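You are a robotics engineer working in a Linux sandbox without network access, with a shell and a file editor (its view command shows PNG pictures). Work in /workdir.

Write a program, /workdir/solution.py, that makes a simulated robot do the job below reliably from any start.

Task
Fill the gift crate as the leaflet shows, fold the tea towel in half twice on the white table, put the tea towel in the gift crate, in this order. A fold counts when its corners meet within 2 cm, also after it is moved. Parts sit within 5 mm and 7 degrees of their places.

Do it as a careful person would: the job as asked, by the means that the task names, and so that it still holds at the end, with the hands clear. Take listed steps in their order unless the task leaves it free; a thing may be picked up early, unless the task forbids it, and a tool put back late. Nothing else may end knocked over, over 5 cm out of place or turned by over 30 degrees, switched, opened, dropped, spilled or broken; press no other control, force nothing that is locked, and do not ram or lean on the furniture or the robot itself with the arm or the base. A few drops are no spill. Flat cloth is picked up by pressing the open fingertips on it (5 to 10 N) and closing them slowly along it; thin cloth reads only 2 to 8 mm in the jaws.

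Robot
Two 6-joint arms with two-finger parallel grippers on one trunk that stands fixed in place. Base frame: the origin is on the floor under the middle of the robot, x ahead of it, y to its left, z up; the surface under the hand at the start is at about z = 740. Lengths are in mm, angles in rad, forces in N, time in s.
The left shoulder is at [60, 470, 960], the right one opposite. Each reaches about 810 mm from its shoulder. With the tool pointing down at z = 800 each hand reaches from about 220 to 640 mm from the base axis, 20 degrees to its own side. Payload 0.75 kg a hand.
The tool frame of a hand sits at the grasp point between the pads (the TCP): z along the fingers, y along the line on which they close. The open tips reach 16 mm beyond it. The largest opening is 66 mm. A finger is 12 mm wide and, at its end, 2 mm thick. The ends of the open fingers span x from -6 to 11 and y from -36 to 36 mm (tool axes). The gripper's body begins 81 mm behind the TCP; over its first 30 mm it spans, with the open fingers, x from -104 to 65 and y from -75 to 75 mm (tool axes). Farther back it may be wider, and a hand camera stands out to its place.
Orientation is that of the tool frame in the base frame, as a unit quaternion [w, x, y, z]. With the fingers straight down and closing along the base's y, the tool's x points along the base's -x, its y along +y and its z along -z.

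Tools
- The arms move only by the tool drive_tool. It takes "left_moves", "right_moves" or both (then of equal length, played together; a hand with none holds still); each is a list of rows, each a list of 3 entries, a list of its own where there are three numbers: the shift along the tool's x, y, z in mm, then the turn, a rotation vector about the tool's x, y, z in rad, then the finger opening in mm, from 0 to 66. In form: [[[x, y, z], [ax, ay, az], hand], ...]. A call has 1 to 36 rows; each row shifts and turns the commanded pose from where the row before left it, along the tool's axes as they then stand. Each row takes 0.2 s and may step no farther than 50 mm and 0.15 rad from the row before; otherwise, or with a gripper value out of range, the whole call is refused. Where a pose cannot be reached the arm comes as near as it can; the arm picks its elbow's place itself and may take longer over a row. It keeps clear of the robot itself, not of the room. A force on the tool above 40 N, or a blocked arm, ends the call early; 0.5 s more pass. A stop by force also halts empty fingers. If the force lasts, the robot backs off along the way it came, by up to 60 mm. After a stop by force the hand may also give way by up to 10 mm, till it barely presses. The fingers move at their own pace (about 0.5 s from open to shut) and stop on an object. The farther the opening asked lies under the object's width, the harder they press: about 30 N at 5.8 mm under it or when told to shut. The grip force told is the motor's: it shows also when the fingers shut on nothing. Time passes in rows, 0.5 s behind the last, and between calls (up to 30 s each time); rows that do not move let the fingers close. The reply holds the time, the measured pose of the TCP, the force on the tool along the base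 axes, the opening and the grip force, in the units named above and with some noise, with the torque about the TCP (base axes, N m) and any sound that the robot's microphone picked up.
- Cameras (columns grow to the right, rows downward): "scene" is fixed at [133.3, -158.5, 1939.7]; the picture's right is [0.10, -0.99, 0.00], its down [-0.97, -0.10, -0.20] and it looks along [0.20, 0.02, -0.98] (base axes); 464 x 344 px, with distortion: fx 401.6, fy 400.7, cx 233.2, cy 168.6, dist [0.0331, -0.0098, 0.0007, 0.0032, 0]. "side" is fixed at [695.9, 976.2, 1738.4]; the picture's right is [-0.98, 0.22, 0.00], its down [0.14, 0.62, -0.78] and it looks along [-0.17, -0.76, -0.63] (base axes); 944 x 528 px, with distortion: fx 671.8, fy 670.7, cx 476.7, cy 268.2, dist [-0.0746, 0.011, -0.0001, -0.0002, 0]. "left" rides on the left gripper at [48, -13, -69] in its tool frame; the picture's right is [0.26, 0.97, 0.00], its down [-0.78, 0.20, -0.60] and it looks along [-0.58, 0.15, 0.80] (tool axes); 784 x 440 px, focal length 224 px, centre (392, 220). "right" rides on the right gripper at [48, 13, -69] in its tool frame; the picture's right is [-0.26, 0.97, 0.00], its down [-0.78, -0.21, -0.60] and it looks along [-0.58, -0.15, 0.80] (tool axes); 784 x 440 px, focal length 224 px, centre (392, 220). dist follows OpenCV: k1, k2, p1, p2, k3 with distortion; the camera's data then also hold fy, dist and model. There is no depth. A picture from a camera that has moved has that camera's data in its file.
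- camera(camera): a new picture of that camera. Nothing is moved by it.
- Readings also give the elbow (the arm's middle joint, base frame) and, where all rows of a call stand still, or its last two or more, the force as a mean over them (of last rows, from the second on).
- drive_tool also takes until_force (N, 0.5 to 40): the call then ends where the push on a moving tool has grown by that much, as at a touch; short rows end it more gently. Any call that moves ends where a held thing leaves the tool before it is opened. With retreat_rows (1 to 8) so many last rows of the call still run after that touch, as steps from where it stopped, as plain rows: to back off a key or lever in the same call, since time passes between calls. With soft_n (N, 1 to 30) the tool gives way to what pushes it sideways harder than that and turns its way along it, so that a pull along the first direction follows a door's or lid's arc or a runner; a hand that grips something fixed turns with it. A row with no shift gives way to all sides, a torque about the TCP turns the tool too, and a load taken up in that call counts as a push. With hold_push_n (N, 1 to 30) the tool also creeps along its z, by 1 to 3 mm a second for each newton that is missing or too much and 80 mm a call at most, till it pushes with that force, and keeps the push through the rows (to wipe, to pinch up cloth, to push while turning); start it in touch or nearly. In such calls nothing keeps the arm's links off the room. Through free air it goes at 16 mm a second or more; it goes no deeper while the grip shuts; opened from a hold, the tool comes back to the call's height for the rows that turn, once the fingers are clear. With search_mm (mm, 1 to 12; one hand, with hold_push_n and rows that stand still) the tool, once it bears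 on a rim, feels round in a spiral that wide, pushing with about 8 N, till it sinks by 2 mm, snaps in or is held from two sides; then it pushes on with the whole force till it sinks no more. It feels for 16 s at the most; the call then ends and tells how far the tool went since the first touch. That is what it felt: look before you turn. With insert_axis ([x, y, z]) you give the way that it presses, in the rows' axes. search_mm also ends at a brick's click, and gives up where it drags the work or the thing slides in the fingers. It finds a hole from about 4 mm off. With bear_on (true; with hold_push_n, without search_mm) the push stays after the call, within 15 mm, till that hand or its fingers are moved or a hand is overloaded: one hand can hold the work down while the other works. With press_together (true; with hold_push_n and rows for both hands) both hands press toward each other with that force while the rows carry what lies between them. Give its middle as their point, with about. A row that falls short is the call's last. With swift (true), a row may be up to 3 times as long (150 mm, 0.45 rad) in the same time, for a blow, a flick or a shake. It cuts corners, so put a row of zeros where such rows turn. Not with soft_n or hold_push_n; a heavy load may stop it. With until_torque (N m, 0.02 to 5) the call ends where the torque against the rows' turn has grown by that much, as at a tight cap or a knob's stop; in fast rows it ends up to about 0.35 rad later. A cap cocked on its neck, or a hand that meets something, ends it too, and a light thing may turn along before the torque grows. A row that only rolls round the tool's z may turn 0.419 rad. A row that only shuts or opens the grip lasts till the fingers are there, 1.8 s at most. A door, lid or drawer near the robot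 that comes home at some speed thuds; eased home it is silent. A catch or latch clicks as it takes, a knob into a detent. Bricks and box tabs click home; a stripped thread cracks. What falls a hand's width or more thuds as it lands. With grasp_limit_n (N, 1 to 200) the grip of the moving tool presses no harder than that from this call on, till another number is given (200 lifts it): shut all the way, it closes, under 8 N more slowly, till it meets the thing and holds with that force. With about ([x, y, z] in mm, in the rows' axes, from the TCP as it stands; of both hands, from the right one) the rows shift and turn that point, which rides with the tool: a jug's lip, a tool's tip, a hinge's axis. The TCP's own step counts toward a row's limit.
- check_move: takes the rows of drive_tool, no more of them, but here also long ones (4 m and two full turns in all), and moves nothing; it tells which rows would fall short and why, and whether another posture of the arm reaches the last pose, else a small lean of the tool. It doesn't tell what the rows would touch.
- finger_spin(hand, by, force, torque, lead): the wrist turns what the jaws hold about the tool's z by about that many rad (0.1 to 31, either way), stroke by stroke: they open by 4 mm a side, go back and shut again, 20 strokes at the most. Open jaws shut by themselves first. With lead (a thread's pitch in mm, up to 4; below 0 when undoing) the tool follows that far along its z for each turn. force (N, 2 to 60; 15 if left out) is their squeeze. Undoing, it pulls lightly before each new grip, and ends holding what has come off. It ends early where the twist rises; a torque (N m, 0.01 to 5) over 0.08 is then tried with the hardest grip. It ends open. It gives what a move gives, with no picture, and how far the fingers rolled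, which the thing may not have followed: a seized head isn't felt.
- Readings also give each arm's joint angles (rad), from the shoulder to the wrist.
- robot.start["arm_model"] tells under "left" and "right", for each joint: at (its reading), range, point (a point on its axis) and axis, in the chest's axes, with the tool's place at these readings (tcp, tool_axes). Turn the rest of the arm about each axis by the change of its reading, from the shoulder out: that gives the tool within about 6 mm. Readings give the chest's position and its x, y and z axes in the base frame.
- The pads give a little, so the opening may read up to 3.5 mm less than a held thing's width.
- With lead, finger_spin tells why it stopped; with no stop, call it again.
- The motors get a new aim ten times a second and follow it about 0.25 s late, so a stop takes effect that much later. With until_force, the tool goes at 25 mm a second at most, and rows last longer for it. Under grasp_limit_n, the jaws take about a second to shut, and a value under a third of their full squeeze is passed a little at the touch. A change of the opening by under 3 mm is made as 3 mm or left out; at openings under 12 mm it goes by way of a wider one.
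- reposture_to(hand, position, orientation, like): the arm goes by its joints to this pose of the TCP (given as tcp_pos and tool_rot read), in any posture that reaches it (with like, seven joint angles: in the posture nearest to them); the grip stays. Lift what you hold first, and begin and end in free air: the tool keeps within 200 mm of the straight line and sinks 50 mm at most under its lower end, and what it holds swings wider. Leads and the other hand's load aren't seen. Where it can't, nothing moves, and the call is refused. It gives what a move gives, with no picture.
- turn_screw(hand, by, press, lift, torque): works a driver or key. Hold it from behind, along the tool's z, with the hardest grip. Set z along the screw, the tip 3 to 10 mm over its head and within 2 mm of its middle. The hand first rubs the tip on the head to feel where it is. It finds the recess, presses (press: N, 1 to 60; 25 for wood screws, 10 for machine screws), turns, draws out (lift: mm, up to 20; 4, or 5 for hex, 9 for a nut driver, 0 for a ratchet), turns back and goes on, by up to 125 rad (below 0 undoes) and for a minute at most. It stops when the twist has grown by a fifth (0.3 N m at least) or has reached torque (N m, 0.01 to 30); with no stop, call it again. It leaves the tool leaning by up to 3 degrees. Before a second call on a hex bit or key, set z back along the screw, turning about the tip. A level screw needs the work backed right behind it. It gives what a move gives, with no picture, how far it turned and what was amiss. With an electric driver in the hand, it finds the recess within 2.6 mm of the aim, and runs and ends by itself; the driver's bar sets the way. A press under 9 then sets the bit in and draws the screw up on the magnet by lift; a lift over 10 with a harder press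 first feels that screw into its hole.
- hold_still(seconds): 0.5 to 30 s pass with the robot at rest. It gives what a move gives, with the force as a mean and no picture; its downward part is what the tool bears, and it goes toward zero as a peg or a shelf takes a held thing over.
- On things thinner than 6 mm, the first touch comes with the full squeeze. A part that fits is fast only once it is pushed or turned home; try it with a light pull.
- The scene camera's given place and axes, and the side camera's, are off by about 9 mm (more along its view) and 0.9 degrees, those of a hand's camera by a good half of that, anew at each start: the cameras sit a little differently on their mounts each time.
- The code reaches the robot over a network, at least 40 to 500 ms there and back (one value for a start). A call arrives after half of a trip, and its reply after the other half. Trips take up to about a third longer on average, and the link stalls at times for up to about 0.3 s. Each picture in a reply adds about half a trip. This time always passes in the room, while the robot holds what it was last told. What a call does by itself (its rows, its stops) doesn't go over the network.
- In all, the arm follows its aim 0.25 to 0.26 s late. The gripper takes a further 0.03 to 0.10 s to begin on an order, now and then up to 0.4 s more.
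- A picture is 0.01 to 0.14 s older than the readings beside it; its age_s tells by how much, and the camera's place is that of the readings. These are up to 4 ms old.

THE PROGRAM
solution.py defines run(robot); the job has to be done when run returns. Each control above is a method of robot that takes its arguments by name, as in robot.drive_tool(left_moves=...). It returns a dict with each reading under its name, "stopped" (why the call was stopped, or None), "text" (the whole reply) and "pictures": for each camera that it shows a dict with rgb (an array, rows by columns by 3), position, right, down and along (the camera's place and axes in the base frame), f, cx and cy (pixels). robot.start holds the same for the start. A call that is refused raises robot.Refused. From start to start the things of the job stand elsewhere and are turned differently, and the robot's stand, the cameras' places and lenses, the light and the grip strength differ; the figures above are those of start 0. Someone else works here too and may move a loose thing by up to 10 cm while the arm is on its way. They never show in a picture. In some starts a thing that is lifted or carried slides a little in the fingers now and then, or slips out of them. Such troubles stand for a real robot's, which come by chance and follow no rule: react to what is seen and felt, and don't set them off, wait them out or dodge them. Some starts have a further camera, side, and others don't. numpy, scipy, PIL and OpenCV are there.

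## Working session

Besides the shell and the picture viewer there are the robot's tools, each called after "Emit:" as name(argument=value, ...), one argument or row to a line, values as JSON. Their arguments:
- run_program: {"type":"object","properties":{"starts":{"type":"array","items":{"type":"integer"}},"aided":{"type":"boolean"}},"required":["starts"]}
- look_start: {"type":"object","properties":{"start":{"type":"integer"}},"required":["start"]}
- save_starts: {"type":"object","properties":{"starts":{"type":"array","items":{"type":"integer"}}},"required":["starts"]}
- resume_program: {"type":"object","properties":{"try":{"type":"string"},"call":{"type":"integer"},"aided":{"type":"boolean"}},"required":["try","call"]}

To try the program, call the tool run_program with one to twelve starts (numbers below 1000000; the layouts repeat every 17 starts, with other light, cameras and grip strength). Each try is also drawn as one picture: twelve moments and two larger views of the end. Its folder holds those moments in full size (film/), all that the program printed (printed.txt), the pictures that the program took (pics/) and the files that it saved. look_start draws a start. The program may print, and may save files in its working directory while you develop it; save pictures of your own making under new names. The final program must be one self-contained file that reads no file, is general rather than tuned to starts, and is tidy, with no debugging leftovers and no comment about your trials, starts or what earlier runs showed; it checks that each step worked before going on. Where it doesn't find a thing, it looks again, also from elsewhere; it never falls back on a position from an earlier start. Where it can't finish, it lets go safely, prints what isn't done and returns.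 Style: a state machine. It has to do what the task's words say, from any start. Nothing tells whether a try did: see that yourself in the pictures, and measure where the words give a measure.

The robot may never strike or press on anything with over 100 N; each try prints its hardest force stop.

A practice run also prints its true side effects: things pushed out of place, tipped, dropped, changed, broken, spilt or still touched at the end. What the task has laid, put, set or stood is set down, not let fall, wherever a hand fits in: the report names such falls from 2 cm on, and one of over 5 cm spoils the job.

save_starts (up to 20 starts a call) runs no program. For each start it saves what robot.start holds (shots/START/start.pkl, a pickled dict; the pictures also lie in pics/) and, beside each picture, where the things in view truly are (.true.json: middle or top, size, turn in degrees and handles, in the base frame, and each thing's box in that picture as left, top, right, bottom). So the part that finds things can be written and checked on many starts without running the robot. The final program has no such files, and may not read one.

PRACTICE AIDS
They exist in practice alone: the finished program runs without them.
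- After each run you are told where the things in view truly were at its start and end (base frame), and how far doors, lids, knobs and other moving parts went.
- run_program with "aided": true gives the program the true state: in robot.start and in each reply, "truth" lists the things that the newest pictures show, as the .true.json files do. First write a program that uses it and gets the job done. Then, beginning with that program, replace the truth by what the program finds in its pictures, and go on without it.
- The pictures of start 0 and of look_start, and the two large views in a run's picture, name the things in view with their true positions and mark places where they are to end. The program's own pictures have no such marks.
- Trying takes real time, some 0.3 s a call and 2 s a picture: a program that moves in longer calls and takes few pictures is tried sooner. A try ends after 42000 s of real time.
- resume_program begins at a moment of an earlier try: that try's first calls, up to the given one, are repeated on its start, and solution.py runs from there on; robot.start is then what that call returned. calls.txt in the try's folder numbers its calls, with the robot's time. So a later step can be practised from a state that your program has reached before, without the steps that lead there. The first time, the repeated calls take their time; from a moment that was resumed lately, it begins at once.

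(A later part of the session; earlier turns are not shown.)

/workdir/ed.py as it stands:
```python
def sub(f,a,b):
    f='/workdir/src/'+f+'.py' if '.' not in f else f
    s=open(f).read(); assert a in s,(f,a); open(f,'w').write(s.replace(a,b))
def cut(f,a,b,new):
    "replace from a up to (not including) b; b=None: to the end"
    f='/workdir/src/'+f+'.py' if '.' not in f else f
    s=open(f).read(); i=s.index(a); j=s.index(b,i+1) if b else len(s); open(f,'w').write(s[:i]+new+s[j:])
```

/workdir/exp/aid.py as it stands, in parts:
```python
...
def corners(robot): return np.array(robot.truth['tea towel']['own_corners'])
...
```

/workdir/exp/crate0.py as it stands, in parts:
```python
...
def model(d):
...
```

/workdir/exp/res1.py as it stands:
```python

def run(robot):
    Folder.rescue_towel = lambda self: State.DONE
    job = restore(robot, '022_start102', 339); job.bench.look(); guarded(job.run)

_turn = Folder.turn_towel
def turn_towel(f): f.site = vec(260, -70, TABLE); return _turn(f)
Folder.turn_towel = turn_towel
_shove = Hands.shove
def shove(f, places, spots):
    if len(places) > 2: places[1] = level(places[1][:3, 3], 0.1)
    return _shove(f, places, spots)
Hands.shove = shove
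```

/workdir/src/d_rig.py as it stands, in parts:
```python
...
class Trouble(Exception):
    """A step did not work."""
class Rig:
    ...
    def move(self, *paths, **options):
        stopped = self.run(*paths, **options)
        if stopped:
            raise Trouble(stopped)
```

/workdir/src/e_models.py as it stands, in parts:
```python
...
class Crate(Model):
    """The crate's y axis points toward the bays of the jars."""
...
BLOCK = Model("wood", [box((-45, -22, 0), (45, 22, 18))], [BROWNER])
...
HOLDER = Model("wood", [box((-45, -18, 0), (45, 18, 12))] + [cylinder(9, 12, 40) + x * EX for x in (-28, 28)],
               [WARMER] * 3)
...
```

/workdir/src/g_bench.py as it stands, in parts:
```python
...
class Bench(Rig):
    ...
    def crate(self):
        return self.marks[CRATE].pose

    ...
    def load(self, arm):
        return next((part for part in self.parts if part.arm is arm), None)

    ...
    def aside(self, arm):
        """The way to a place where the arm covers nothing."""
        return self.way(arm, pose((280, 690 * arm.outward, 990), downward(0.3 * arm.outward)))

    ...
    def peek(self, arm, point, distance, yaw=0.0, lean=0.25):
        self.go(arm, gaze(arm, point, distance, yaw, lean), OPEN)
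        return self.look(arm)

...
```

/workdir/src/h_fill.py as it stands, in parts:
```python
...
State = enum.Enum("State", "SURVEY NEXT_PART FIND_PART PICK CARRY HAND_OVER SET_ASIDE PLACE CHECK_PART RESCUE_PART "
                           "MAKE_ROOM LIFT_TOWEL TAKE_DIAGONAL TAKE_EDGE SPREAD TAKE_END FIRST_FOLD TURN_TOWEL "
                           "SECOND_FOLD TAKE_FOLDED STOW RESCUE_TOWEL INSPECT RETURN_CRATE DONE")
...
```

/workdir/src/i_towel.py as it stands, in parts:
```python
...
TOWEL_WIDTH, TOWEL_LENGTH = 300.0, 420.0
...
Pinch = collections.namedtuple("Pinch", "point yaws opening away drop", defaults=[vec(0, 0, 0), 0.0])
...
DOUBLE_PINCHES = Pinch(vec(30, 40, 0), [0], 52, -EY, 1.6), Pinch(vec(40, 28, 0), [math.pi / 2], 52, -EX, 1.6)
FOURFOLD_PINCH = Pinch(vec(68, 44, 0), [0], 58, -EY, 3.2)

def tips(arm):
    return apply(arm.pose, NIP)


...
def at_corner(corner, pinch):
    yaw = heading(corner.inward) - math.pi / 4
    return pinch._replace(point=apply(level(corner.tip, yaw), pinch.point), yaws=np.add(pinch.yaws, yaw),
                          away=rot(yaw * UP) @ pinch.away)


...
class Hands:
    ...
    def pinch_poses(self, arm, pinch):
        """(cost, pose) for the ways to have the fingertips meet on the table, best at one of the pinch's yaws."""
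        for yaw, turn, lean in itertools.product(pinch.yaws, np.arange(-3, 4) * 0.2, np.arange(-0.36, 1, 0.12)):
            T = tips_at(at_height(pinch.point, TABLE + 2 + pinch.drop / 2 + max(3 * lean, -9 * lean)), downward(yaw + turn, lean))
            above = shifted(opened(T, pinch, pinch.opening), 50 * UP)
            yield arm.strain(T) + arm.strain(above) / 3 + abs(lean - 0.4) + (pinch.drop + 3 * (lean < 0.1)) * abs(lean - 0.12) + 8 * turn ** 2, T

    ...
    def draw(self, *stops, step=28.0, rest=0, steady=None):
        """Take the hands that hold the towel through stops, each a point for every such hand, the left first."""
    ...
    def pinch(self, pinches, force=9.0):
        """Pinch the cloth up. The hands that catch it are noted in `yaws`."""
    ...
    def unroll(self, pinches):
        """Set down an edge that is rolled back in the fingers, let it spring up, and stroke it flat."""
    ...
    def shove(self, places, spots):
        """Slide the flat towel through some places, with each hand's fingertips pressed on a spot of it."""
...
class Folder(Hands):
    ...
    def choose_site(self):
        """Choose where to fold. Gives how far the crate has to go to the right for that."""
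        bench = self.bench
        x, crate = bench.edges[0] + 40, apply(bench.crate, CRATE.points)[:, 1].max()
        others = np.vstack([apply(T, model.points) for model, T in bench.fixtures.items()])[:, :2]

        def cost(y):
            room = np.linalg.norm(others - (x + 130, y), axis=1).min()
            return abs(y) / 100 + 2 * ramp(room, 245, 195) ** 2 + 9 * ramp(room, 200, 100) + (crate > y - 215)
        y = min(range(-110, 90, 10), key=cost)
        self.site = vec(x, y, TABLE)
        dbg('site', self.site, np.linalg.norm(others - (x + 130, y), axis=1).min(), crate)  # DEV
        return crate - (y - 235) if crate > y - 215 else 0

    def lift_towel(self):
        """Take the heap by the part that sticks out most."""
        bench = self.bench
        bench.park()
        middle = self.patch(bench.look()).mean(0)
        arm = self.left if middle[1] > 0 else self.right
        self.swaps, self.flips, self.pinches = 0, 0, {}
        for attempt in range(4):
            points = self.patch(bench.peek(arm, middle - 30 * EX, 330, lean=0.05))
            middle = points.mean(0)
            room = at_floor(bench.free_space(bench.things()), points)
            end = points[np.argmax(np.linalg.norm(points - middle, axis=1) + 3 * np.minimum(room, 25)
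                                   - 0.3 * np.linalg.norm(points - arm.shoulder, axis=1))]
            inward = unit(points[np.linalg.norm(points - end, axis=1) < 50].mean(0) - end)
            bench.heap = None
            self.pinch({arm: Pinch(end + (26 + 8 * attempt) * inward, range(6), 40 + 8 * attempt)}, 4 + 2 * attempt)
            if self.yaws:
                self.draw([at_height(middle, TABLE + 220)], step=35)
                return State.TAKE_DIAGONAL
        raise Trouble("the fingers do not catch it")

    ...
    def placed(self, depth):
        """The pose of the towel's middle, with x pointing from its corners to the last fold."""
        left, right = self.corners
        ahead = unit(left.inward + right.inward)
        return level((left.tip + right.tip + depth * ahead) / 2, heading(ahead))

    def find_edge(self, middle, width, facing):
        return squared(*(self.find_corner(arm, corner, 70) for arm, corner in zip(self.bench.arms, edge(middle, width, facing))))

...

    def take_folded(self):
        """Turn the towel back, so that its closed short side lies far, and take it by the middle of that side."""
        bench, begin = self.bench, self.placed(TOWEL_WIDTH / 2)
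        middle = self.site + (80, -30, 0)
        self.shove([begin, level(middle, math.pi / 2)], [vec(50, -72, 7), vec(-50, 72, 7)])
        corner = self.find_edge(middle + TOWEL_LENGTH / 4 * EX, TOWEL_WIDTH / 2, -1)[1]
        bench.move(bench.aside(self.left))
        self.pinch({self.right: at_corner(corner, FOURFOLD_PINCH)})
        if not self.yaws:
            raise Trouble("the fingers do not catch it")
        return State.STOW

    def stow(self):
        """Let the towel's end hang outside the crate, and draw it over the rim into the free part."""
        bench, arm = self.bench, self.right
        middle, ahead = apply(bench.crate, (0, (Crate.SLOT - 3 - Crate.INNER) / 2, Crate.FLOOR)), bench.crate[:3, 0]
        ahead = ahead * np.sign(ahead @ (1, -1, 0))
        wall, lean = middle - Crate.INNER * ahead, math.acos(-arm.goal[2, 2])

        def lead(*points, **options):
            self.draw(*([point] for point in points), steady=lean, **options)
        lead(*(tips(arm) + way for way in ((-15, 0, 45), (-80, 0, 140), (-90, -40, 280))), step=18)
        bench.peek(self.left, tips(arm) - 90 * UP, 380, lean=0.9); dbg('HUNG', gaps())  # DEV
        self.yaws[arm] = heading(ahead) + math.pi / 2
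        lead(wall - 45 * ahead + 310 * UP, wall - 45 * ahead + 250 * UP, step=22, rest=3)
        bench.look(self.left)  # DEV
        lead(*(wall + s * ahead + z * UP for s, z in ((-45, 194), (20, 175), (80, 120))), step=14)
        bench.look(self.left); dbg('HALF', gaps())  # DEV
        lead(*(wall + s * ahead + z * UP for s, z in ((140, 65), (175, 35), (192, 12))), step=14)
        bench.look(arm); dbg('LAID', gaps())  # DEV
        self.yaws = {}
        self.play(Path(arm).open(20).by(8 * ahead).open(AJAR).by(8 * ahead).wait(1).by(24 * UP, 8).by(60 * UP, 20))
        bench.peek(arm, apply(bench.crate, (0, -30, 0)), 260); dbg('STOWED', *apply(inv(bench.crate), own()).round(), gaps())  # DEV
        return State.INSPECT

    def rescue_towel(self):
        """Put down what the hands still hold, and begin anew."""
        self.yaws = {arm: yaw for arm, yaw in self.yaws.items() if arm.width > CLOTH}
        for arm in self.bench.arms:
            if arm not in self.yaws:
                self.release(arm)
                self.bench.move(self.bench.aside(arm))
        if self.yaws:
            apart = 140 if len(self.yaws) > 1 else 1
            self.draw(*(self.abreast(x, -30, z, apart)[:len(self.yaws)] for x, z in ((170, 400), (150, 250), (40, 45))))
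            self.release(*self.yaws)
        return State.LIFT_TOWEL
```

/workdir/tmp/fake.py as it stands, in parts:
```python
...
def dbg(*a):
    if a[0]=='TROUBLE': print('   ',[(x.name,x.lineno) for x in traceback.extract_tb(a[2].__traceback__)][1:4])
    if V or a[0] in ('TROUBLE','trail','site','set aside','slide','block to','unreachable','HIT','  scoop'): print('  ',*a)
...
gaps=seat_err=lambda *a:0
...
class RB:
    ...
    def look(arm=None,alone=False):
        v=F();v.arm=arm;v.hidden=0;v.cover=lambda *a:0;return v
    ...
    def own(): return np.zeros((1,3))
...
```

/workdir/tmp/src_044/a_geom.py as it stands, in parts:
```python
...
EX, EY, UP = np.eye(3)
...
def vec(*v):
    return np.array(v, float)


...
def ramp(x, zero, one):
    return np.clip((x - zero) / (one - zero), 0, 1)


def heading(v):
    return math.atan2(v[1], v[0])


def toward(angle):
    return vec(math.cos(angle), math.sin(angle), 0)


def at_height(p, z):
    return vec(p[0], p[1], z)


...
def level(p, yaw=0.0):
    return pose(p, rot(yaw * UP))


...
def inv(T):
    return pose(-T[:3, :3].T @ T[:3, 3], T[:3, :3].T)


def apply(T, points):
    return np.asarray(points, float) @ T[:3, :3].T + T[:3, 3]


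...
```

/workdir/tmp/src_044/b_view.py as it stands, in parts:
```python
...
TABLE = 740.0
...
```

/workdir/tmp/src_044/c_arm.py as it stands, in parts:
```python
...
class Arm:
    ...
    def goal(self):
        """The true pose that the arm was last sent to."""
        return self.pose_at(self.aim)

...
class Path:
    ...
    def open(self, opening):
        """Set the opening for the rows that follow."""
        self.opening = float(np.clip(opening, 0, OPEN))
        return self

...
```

View /workdir/tmp/a.png

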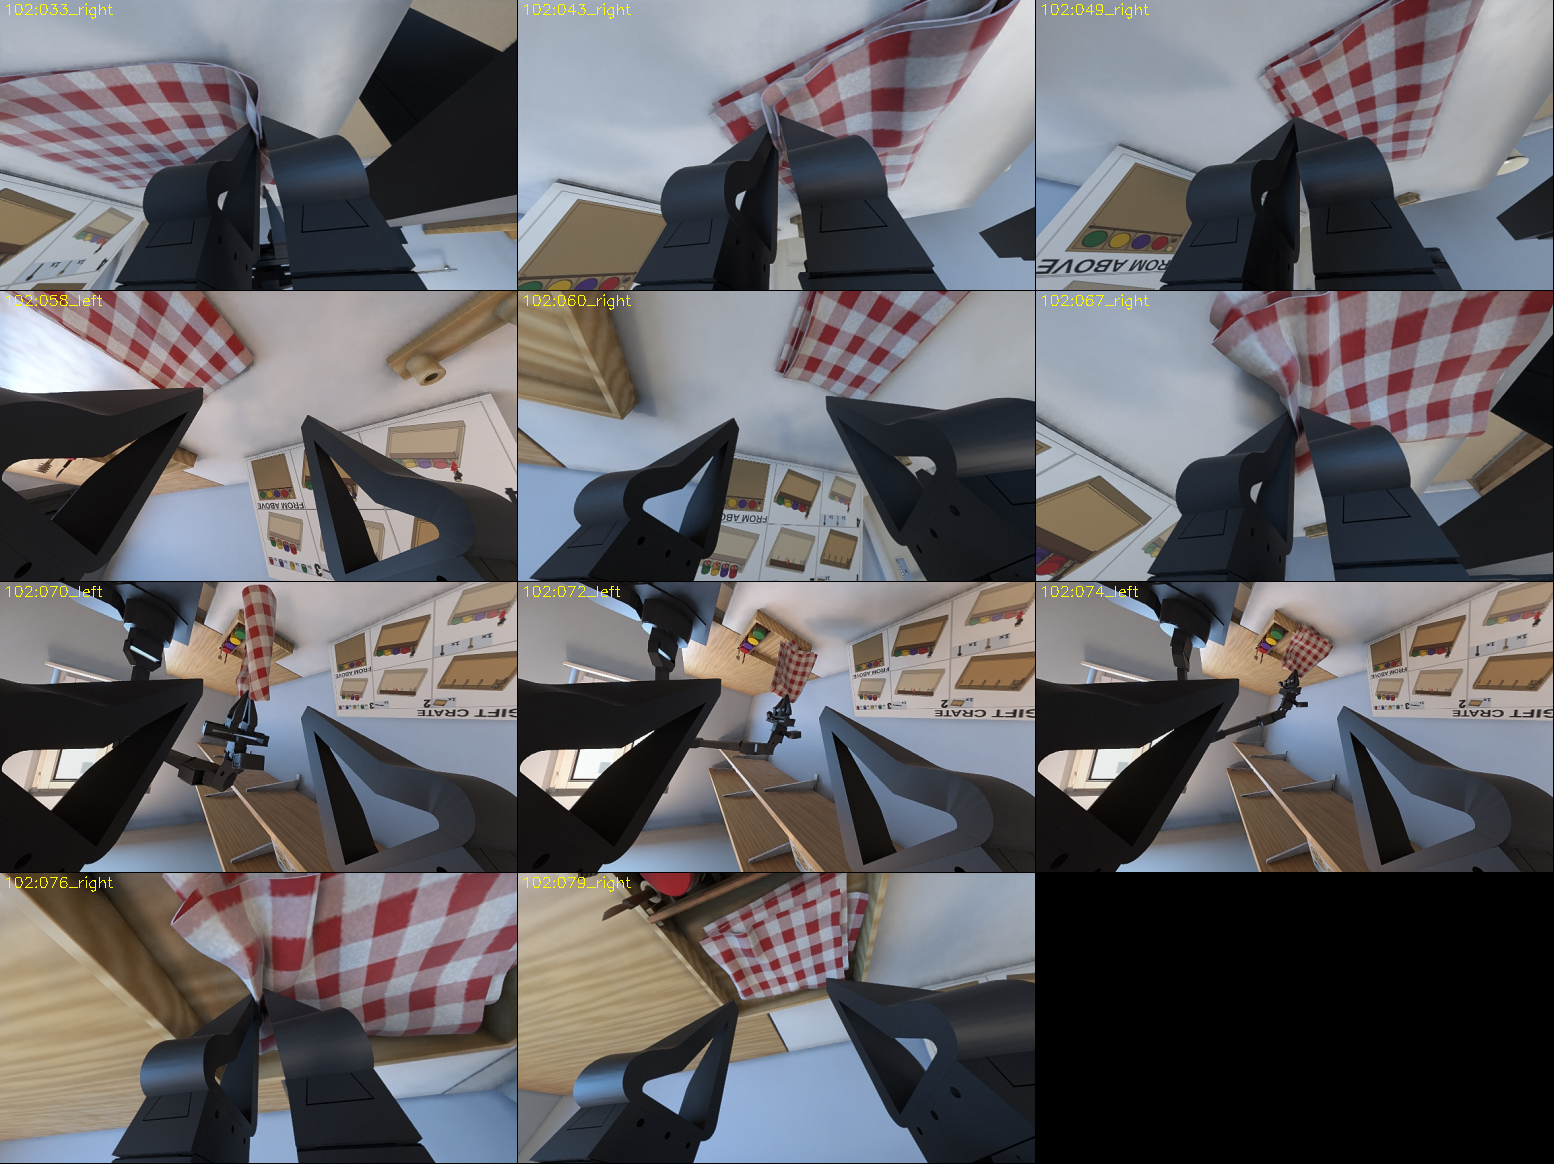

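```bash
cd /workdir; cat > tmp/e.py <<'EOF'
from ed import *
f='src/i_towel.py'
sub(f,"FOURFOLD_PINCH = Pinch(vec(68, 44, 0), [0], 58, -EY, 3.2)","FOURFOLD_PINCH = Pinch(vec(50, 46, 0), [-math.pi / 2], 62, -EX, 3.0)")
sub(f,"at_height(pinch.point, TABLE + 2 + pinch.drop / 2 + max(3 * lean, -9 * lean))","pinch.point + (2 + pinch.drop / 2 + max(3 * lean, -9 * lean)) * UP")
sub(f,"Pinch(end + (26 + 8 * attempt) * inward,","Pinch(at_height(end, TABLE) + (26 + 8 * attempt) * inward,")
cut(f,"    def take_folded(self","    def rescue_towel(",'''    def take_folded(self):
        """Turn the towel until its four hems lie far, and take them all beside the corners."""
        bench, middle = self.bench, self.site + (85, -30, 0)
        self.shove([self.placed(TOWEL_WIDTH / 2), level(middle, -math.pi / 2)], [vec(-50, -66, 7), vec(50, 72, 7)])
        corner = self.find_edge(middle + TOWEL_LENGTH / 4 * EX, TOWEL_WIDTH / 2, -1)[0]
        bench.move(bench.aside(self.left))
        self.pinch({self.right: at_corner(corner, FOURFOLD_PINCH)})
        if not self.yaws:
            raise Trouble("the fingers do not catch it")
        return State.STOW

    def stow(self):
        """Let the towel's closed end hang outside the crate, and draw it over the rim into the free part."""
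        bench, arm = self.bench, self.right
        middle, ahead = apply(bench.crate, (0, (Crate.SLOT - 3 - Crate.INNER) / 2, Crate.FLOOR)), bench.crate[:3, 0]
        ahead = ahead * np.sign(ahead @ (0.5, 1, 0))
        yaw, lean = heading(ahead) - math.pi / 2, math.acos(-arm.goal[2, 2])
        end = middle + 60 * ahead + 27 * toward(yaw)

        def lead(*stops, **options):
            self.draw(*([end - short * (ahead + 0.18 * toward(yaw)) + z * UP] for short, z in stops), steady=lean, **options)
        self.draw(*([tips(arm) + way] for way in ((-15, 0, 45), (-80, -15, 140), (-90, -20, 280))), step=18, steady=lean)
        bench.peek(self.left, tips(arm) - 90 * UP, 380, lean=0.9); dbg('HUNG', gaps())  # DEV
        self.yaws[arm] = yaw
        lead((230, 350), (230, 250), step=22, rest=3)
        bench.look(self.left)  # DEV
        lead((230, 194), (170, 175), (110, 120), step=14)
        bench.look(arm); dbg('HALF', gaps())  # DEV
        lead((50, 65), (17, 35), step=14)
        self.unroll({arm: Pinch(end, [yaw], 0, ahead)})
        bench.peek(arm, apply(bench.crate, (0, -30, 0)), 260); dbg('STOWED', *apply(inv(bench.crate), own()).round(), gaps())  # DEV
        return State.INSPECT

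''')
sub(f,"+ 9 * ramp(room, 200, 100) +","+ 20 * ramp(room, 200, 100) +")
sub(f,"others = np.vstack([apply(T, model.points) for model, T in bench.fixtures.items()])[:, :2]","others = np.vstack([apply(bench.fixtures[model], model.points) for model in (HOLDER, BLOCK)])[:, :2]")
EOF
PYTHONPATH=. python3 tmp/e.py; ./build.sh exp/res1.py; python3 tmp/fake.py -t -v 0 6 7| grep -v '     hit\|  off' | sed -n '/site/p;/TAKE_FOLDED/,/DONE/p' | cut -c1-170 | grep -v 'stroked\|SHOVED\|lifted\|pressed\|set '; python3 -c "
import pickle;print({k:(v['centre'],v['yaw']) for k,v in pickle.load(open('tmp/leaf.pkl','rb')).items()})"; grep -n 'LEAFLET' src/e_models.py
```

```text
   site [ 260. -100.  740.] 233.96179403673304 -341.6990864880413
   == TAKE_FOLDED
     shove 0.646162817654568 0.3027392565683152 25.32341669898929
     route left [49, 62, 74, 116, 75, 17]
     aim ('right', array([ 400., -101.,  744.]), 90, 7)
   == STOW
     drew [2] [ 310. -121. 1054.] | [0. 0. 0.]
   HUNG 0
     drew [2] [ 448. -647.  996.] | [0. 0. 0.]
     drew [2] [ 471. -528.  866.] | [0. 0. 0.]
   HALF 0
     drew [2] [ 490. -435.  781.] | [0. 0. 0.]
     aim ('right', array([ 493., -418.,  748.]), -1, 7)
   STOWED [ 469.  443. -740.] 0
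   == INSPECT
   inspect 1 [ 469.34  443.26 -740.  ] [ 469.34  443.26 -740.  ] [0, 0, 0, 0, 0, 0, 0]
   == RETURN_CRATE
The crate is filled, and the folded towel lies in it.
0 DONE sim 256 cpu 15
   site [310.  20. 740.] 292.55130680806974 -200.36534668857013
   == TAKE_FOLDED
     shove 0.18916324430014045 0.37687297245789736 23.982928356910918
     route left [81, 58, 31, 14, 11]
     aim ('right', array([450.,  19., 745.]), 79, 28)
   HIT TAKE_FOLDED -7 None
   == STOW
     drew [2] [ 360.   -1. 1055.] | [0. 0. 0.]
   HUNG 0
     drew [2] [ 676. -551.  996.] | [0. 0. 0.]
     drew [2] [ 627. -439.  866.] | [0. 0. 0.]
   HALF 0
     drew [2] [ 589. -353.  781.] | [0. 0. 0.]
     aim ('right', array([ 582., -337.,  749.]), 34, 14)
   STOWED [-665. -297. -740.] 0
   == INSPECT
   inspect 1 [-664.76 -297.06 -740.  ] [-664.76 -297.06 -740.  ] [0, 0, 0, 0, 0, 0, 0]
   == RETURN_CRATE
The crate is filled, and the folded towel lies in it.
6 DONE sim 250 cpu 14
   site [310. -50. 740.] 238.07324303790153 -73.82630230142175
   == TAKE_FOLDED
     shove 0.5621575697875779 0.10651860454693818 31.538370809682583
     route left [6, 2]
     route right [13, 27, 50, 59, 94, 174]
     aim ('right', array([450., -51., 745.]), 90, 21)
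   HIT TAKE_FOLDED -7 None
   == STOW
     drew [2] [ 360.  -71. 1055.] | [0. 0. 0.]
   HUNG 0
     drew [2] [ 273. -433.  996.] | [0. 0. 0.]
     drew [2] [ 390. -467.  866.] | [0. 0. 0.]
   HALF 0
     drew [2] [ 481. -493.  781.] | [0. 0. 0.]
     aim ('right', array([ 498., -498.,  749.]), -96, 21)
   STOWED [-487.  386. -740.] 0
   == INSPECT
   inspect 1 [-487.06  386.38 -740.  ] [-487.06  386.38 -740.  ] [0, 0, 0, 0, 0, 0, 0]
   == RETURN_CRATE
   slide [  0.   215.17   0.  ] -6.0 None
   HIT RETURN_CRATE -19 None
   slide [ 0. -4.  0.] -6.0 None
The crate is filled, and the folded towel lies in it.
7 DONE sim 277 cpu 14
{0: ([739.0, -25.0, 873.0], -90.0), 5: ([739.0, 75.0, 873.0], -90.0), 7: ([709.0, -4.0, 873.0], -90.0), 8: ([734.0, 36.0, 873.0], -90.0), 9: ([724.0, 132.0, 873.0], -92.0), 12: ([707.0, 86.0, 873.0], -92.0), 15: ([739.0, 69.0, 873.0], -92.0), 16: ([725.0, -51.0, 873.0], -88.0), 2: ([770.0, 111.0, 873.0], -90.0), 3: ([768.0, 121.0, 873.0], -90.0), 13: ([739.0, 75.0, 873.0], -90.0), 14: ([786.0, 64.0, 873.0], -93.0), 4: ([722.0, 34.0, 873.0], -96.0), 11: ([783.0, 142.0, 873.0], -90.0), 6: ([786.0, 121.0, 873.0], -90.0)}
156:LEAFLET = Model("wood", [[(x, y, z) for x, z in ((-2, 0), (134, 268), (195, 0)) for y in (-212, 212)],
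215:    return best_fit(view, LEAFLET, guesses, (6, 6, 3), (0.01, 0.02, 0.03), 0.25)
```

```bash
cd /workdir; ls; ls src exp tmp; wc -l src/*; cat build.sh; cat exp/res1.py
```

```text
build.sh
d.sh
ed.py
exp
lib0.py
pics
runs
shots
show.py
solution.py
src
start0
tmp
exp:
aid.py
cm.py
core0.py
crate0.py
dev.py
e1.py
e2.py
e3.py
e4.py
e5.py
e6.py
full.py
logger.py
p1.py
p2.py
p3.py
q1.py
q2.py
q3.py
q4.py
q5.py
q6.py
q7.py
res.py
res1.py
v1.py
v2.py

src:
a_geom.py
b_view.py
c_arm.py
d_rig.py
e_models.py
f_plan.py
g_bench.py
h_fill.py
i_towel.py
j_job.py

tmp:
a.png
b.png
c1.py
cal.pkl
cm.py
d1.py
d2.py
dim.py
dry.txt
e.py
f1.py
f1.txt
f2.txt
fake.py
fake3.py
fing.pkl
fits.pkl
fits2.pkl
hang.py
i_towel_022.py
i_towel_023.py
i_towel_027.py
i_towel_038.py
i_towel_039.py
i_towel_old.py
lay.pkl
leaf.pkl
lg.py
m1.py
m2.py
m3.py
o.txt
o1.txt
o2.txt
p1.py
pick.py
pl2.py
plan.py
plans.py
r16.py
sc.py
sh.py
smoke.py
sol_dry.py
src_044
sz.py
t.py
t1.py
t2.py
tipv.py
top.py
turn.py
wf.py
   177 src/a_geom.py
   240 src/b_view.py
   215 src/c_arm.py
   210 src/d_rig.py
   224 src/e_models.py
   182 src/f_plan.py
   263 src/g_bench.py
   401 src/h_fill.py
   643 src/i_towel.py
   106 src/j_job.py
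  2661 total
#!/bin/bash
# build.sh -> final solution (drops lines marked "# DEV"); build.sh exp/a.py ... -> dev build with logger
cd /workdir
if [ $# -eq 0 ]; then cat src/*.py | grep -v '# DEV$' > solution.py; else cat src/*.py exp/dev.py "$@" exp/logger.py > solution.py; fi
python3 -c "import solution"

def run(robot):
    Folder.rescue_towel = lambda self: State.DONE
    job = restore(robot, '022_start102', 339); job.bench.look(); guarded(job.run)

_turn = Folder.turn_towel
def turn_towel(f): f.site = vec(260, -70, TABLE); return _turn(f)
Folder.turn_towel = turn_towel
_shove = Hands.shove
def shove(f, places, spots):
    if len(places) > 2: places[1] = level(places[1][:3, 3], 0.1)
    return _shove(f, places, spots)
Hands.shove = shove
```

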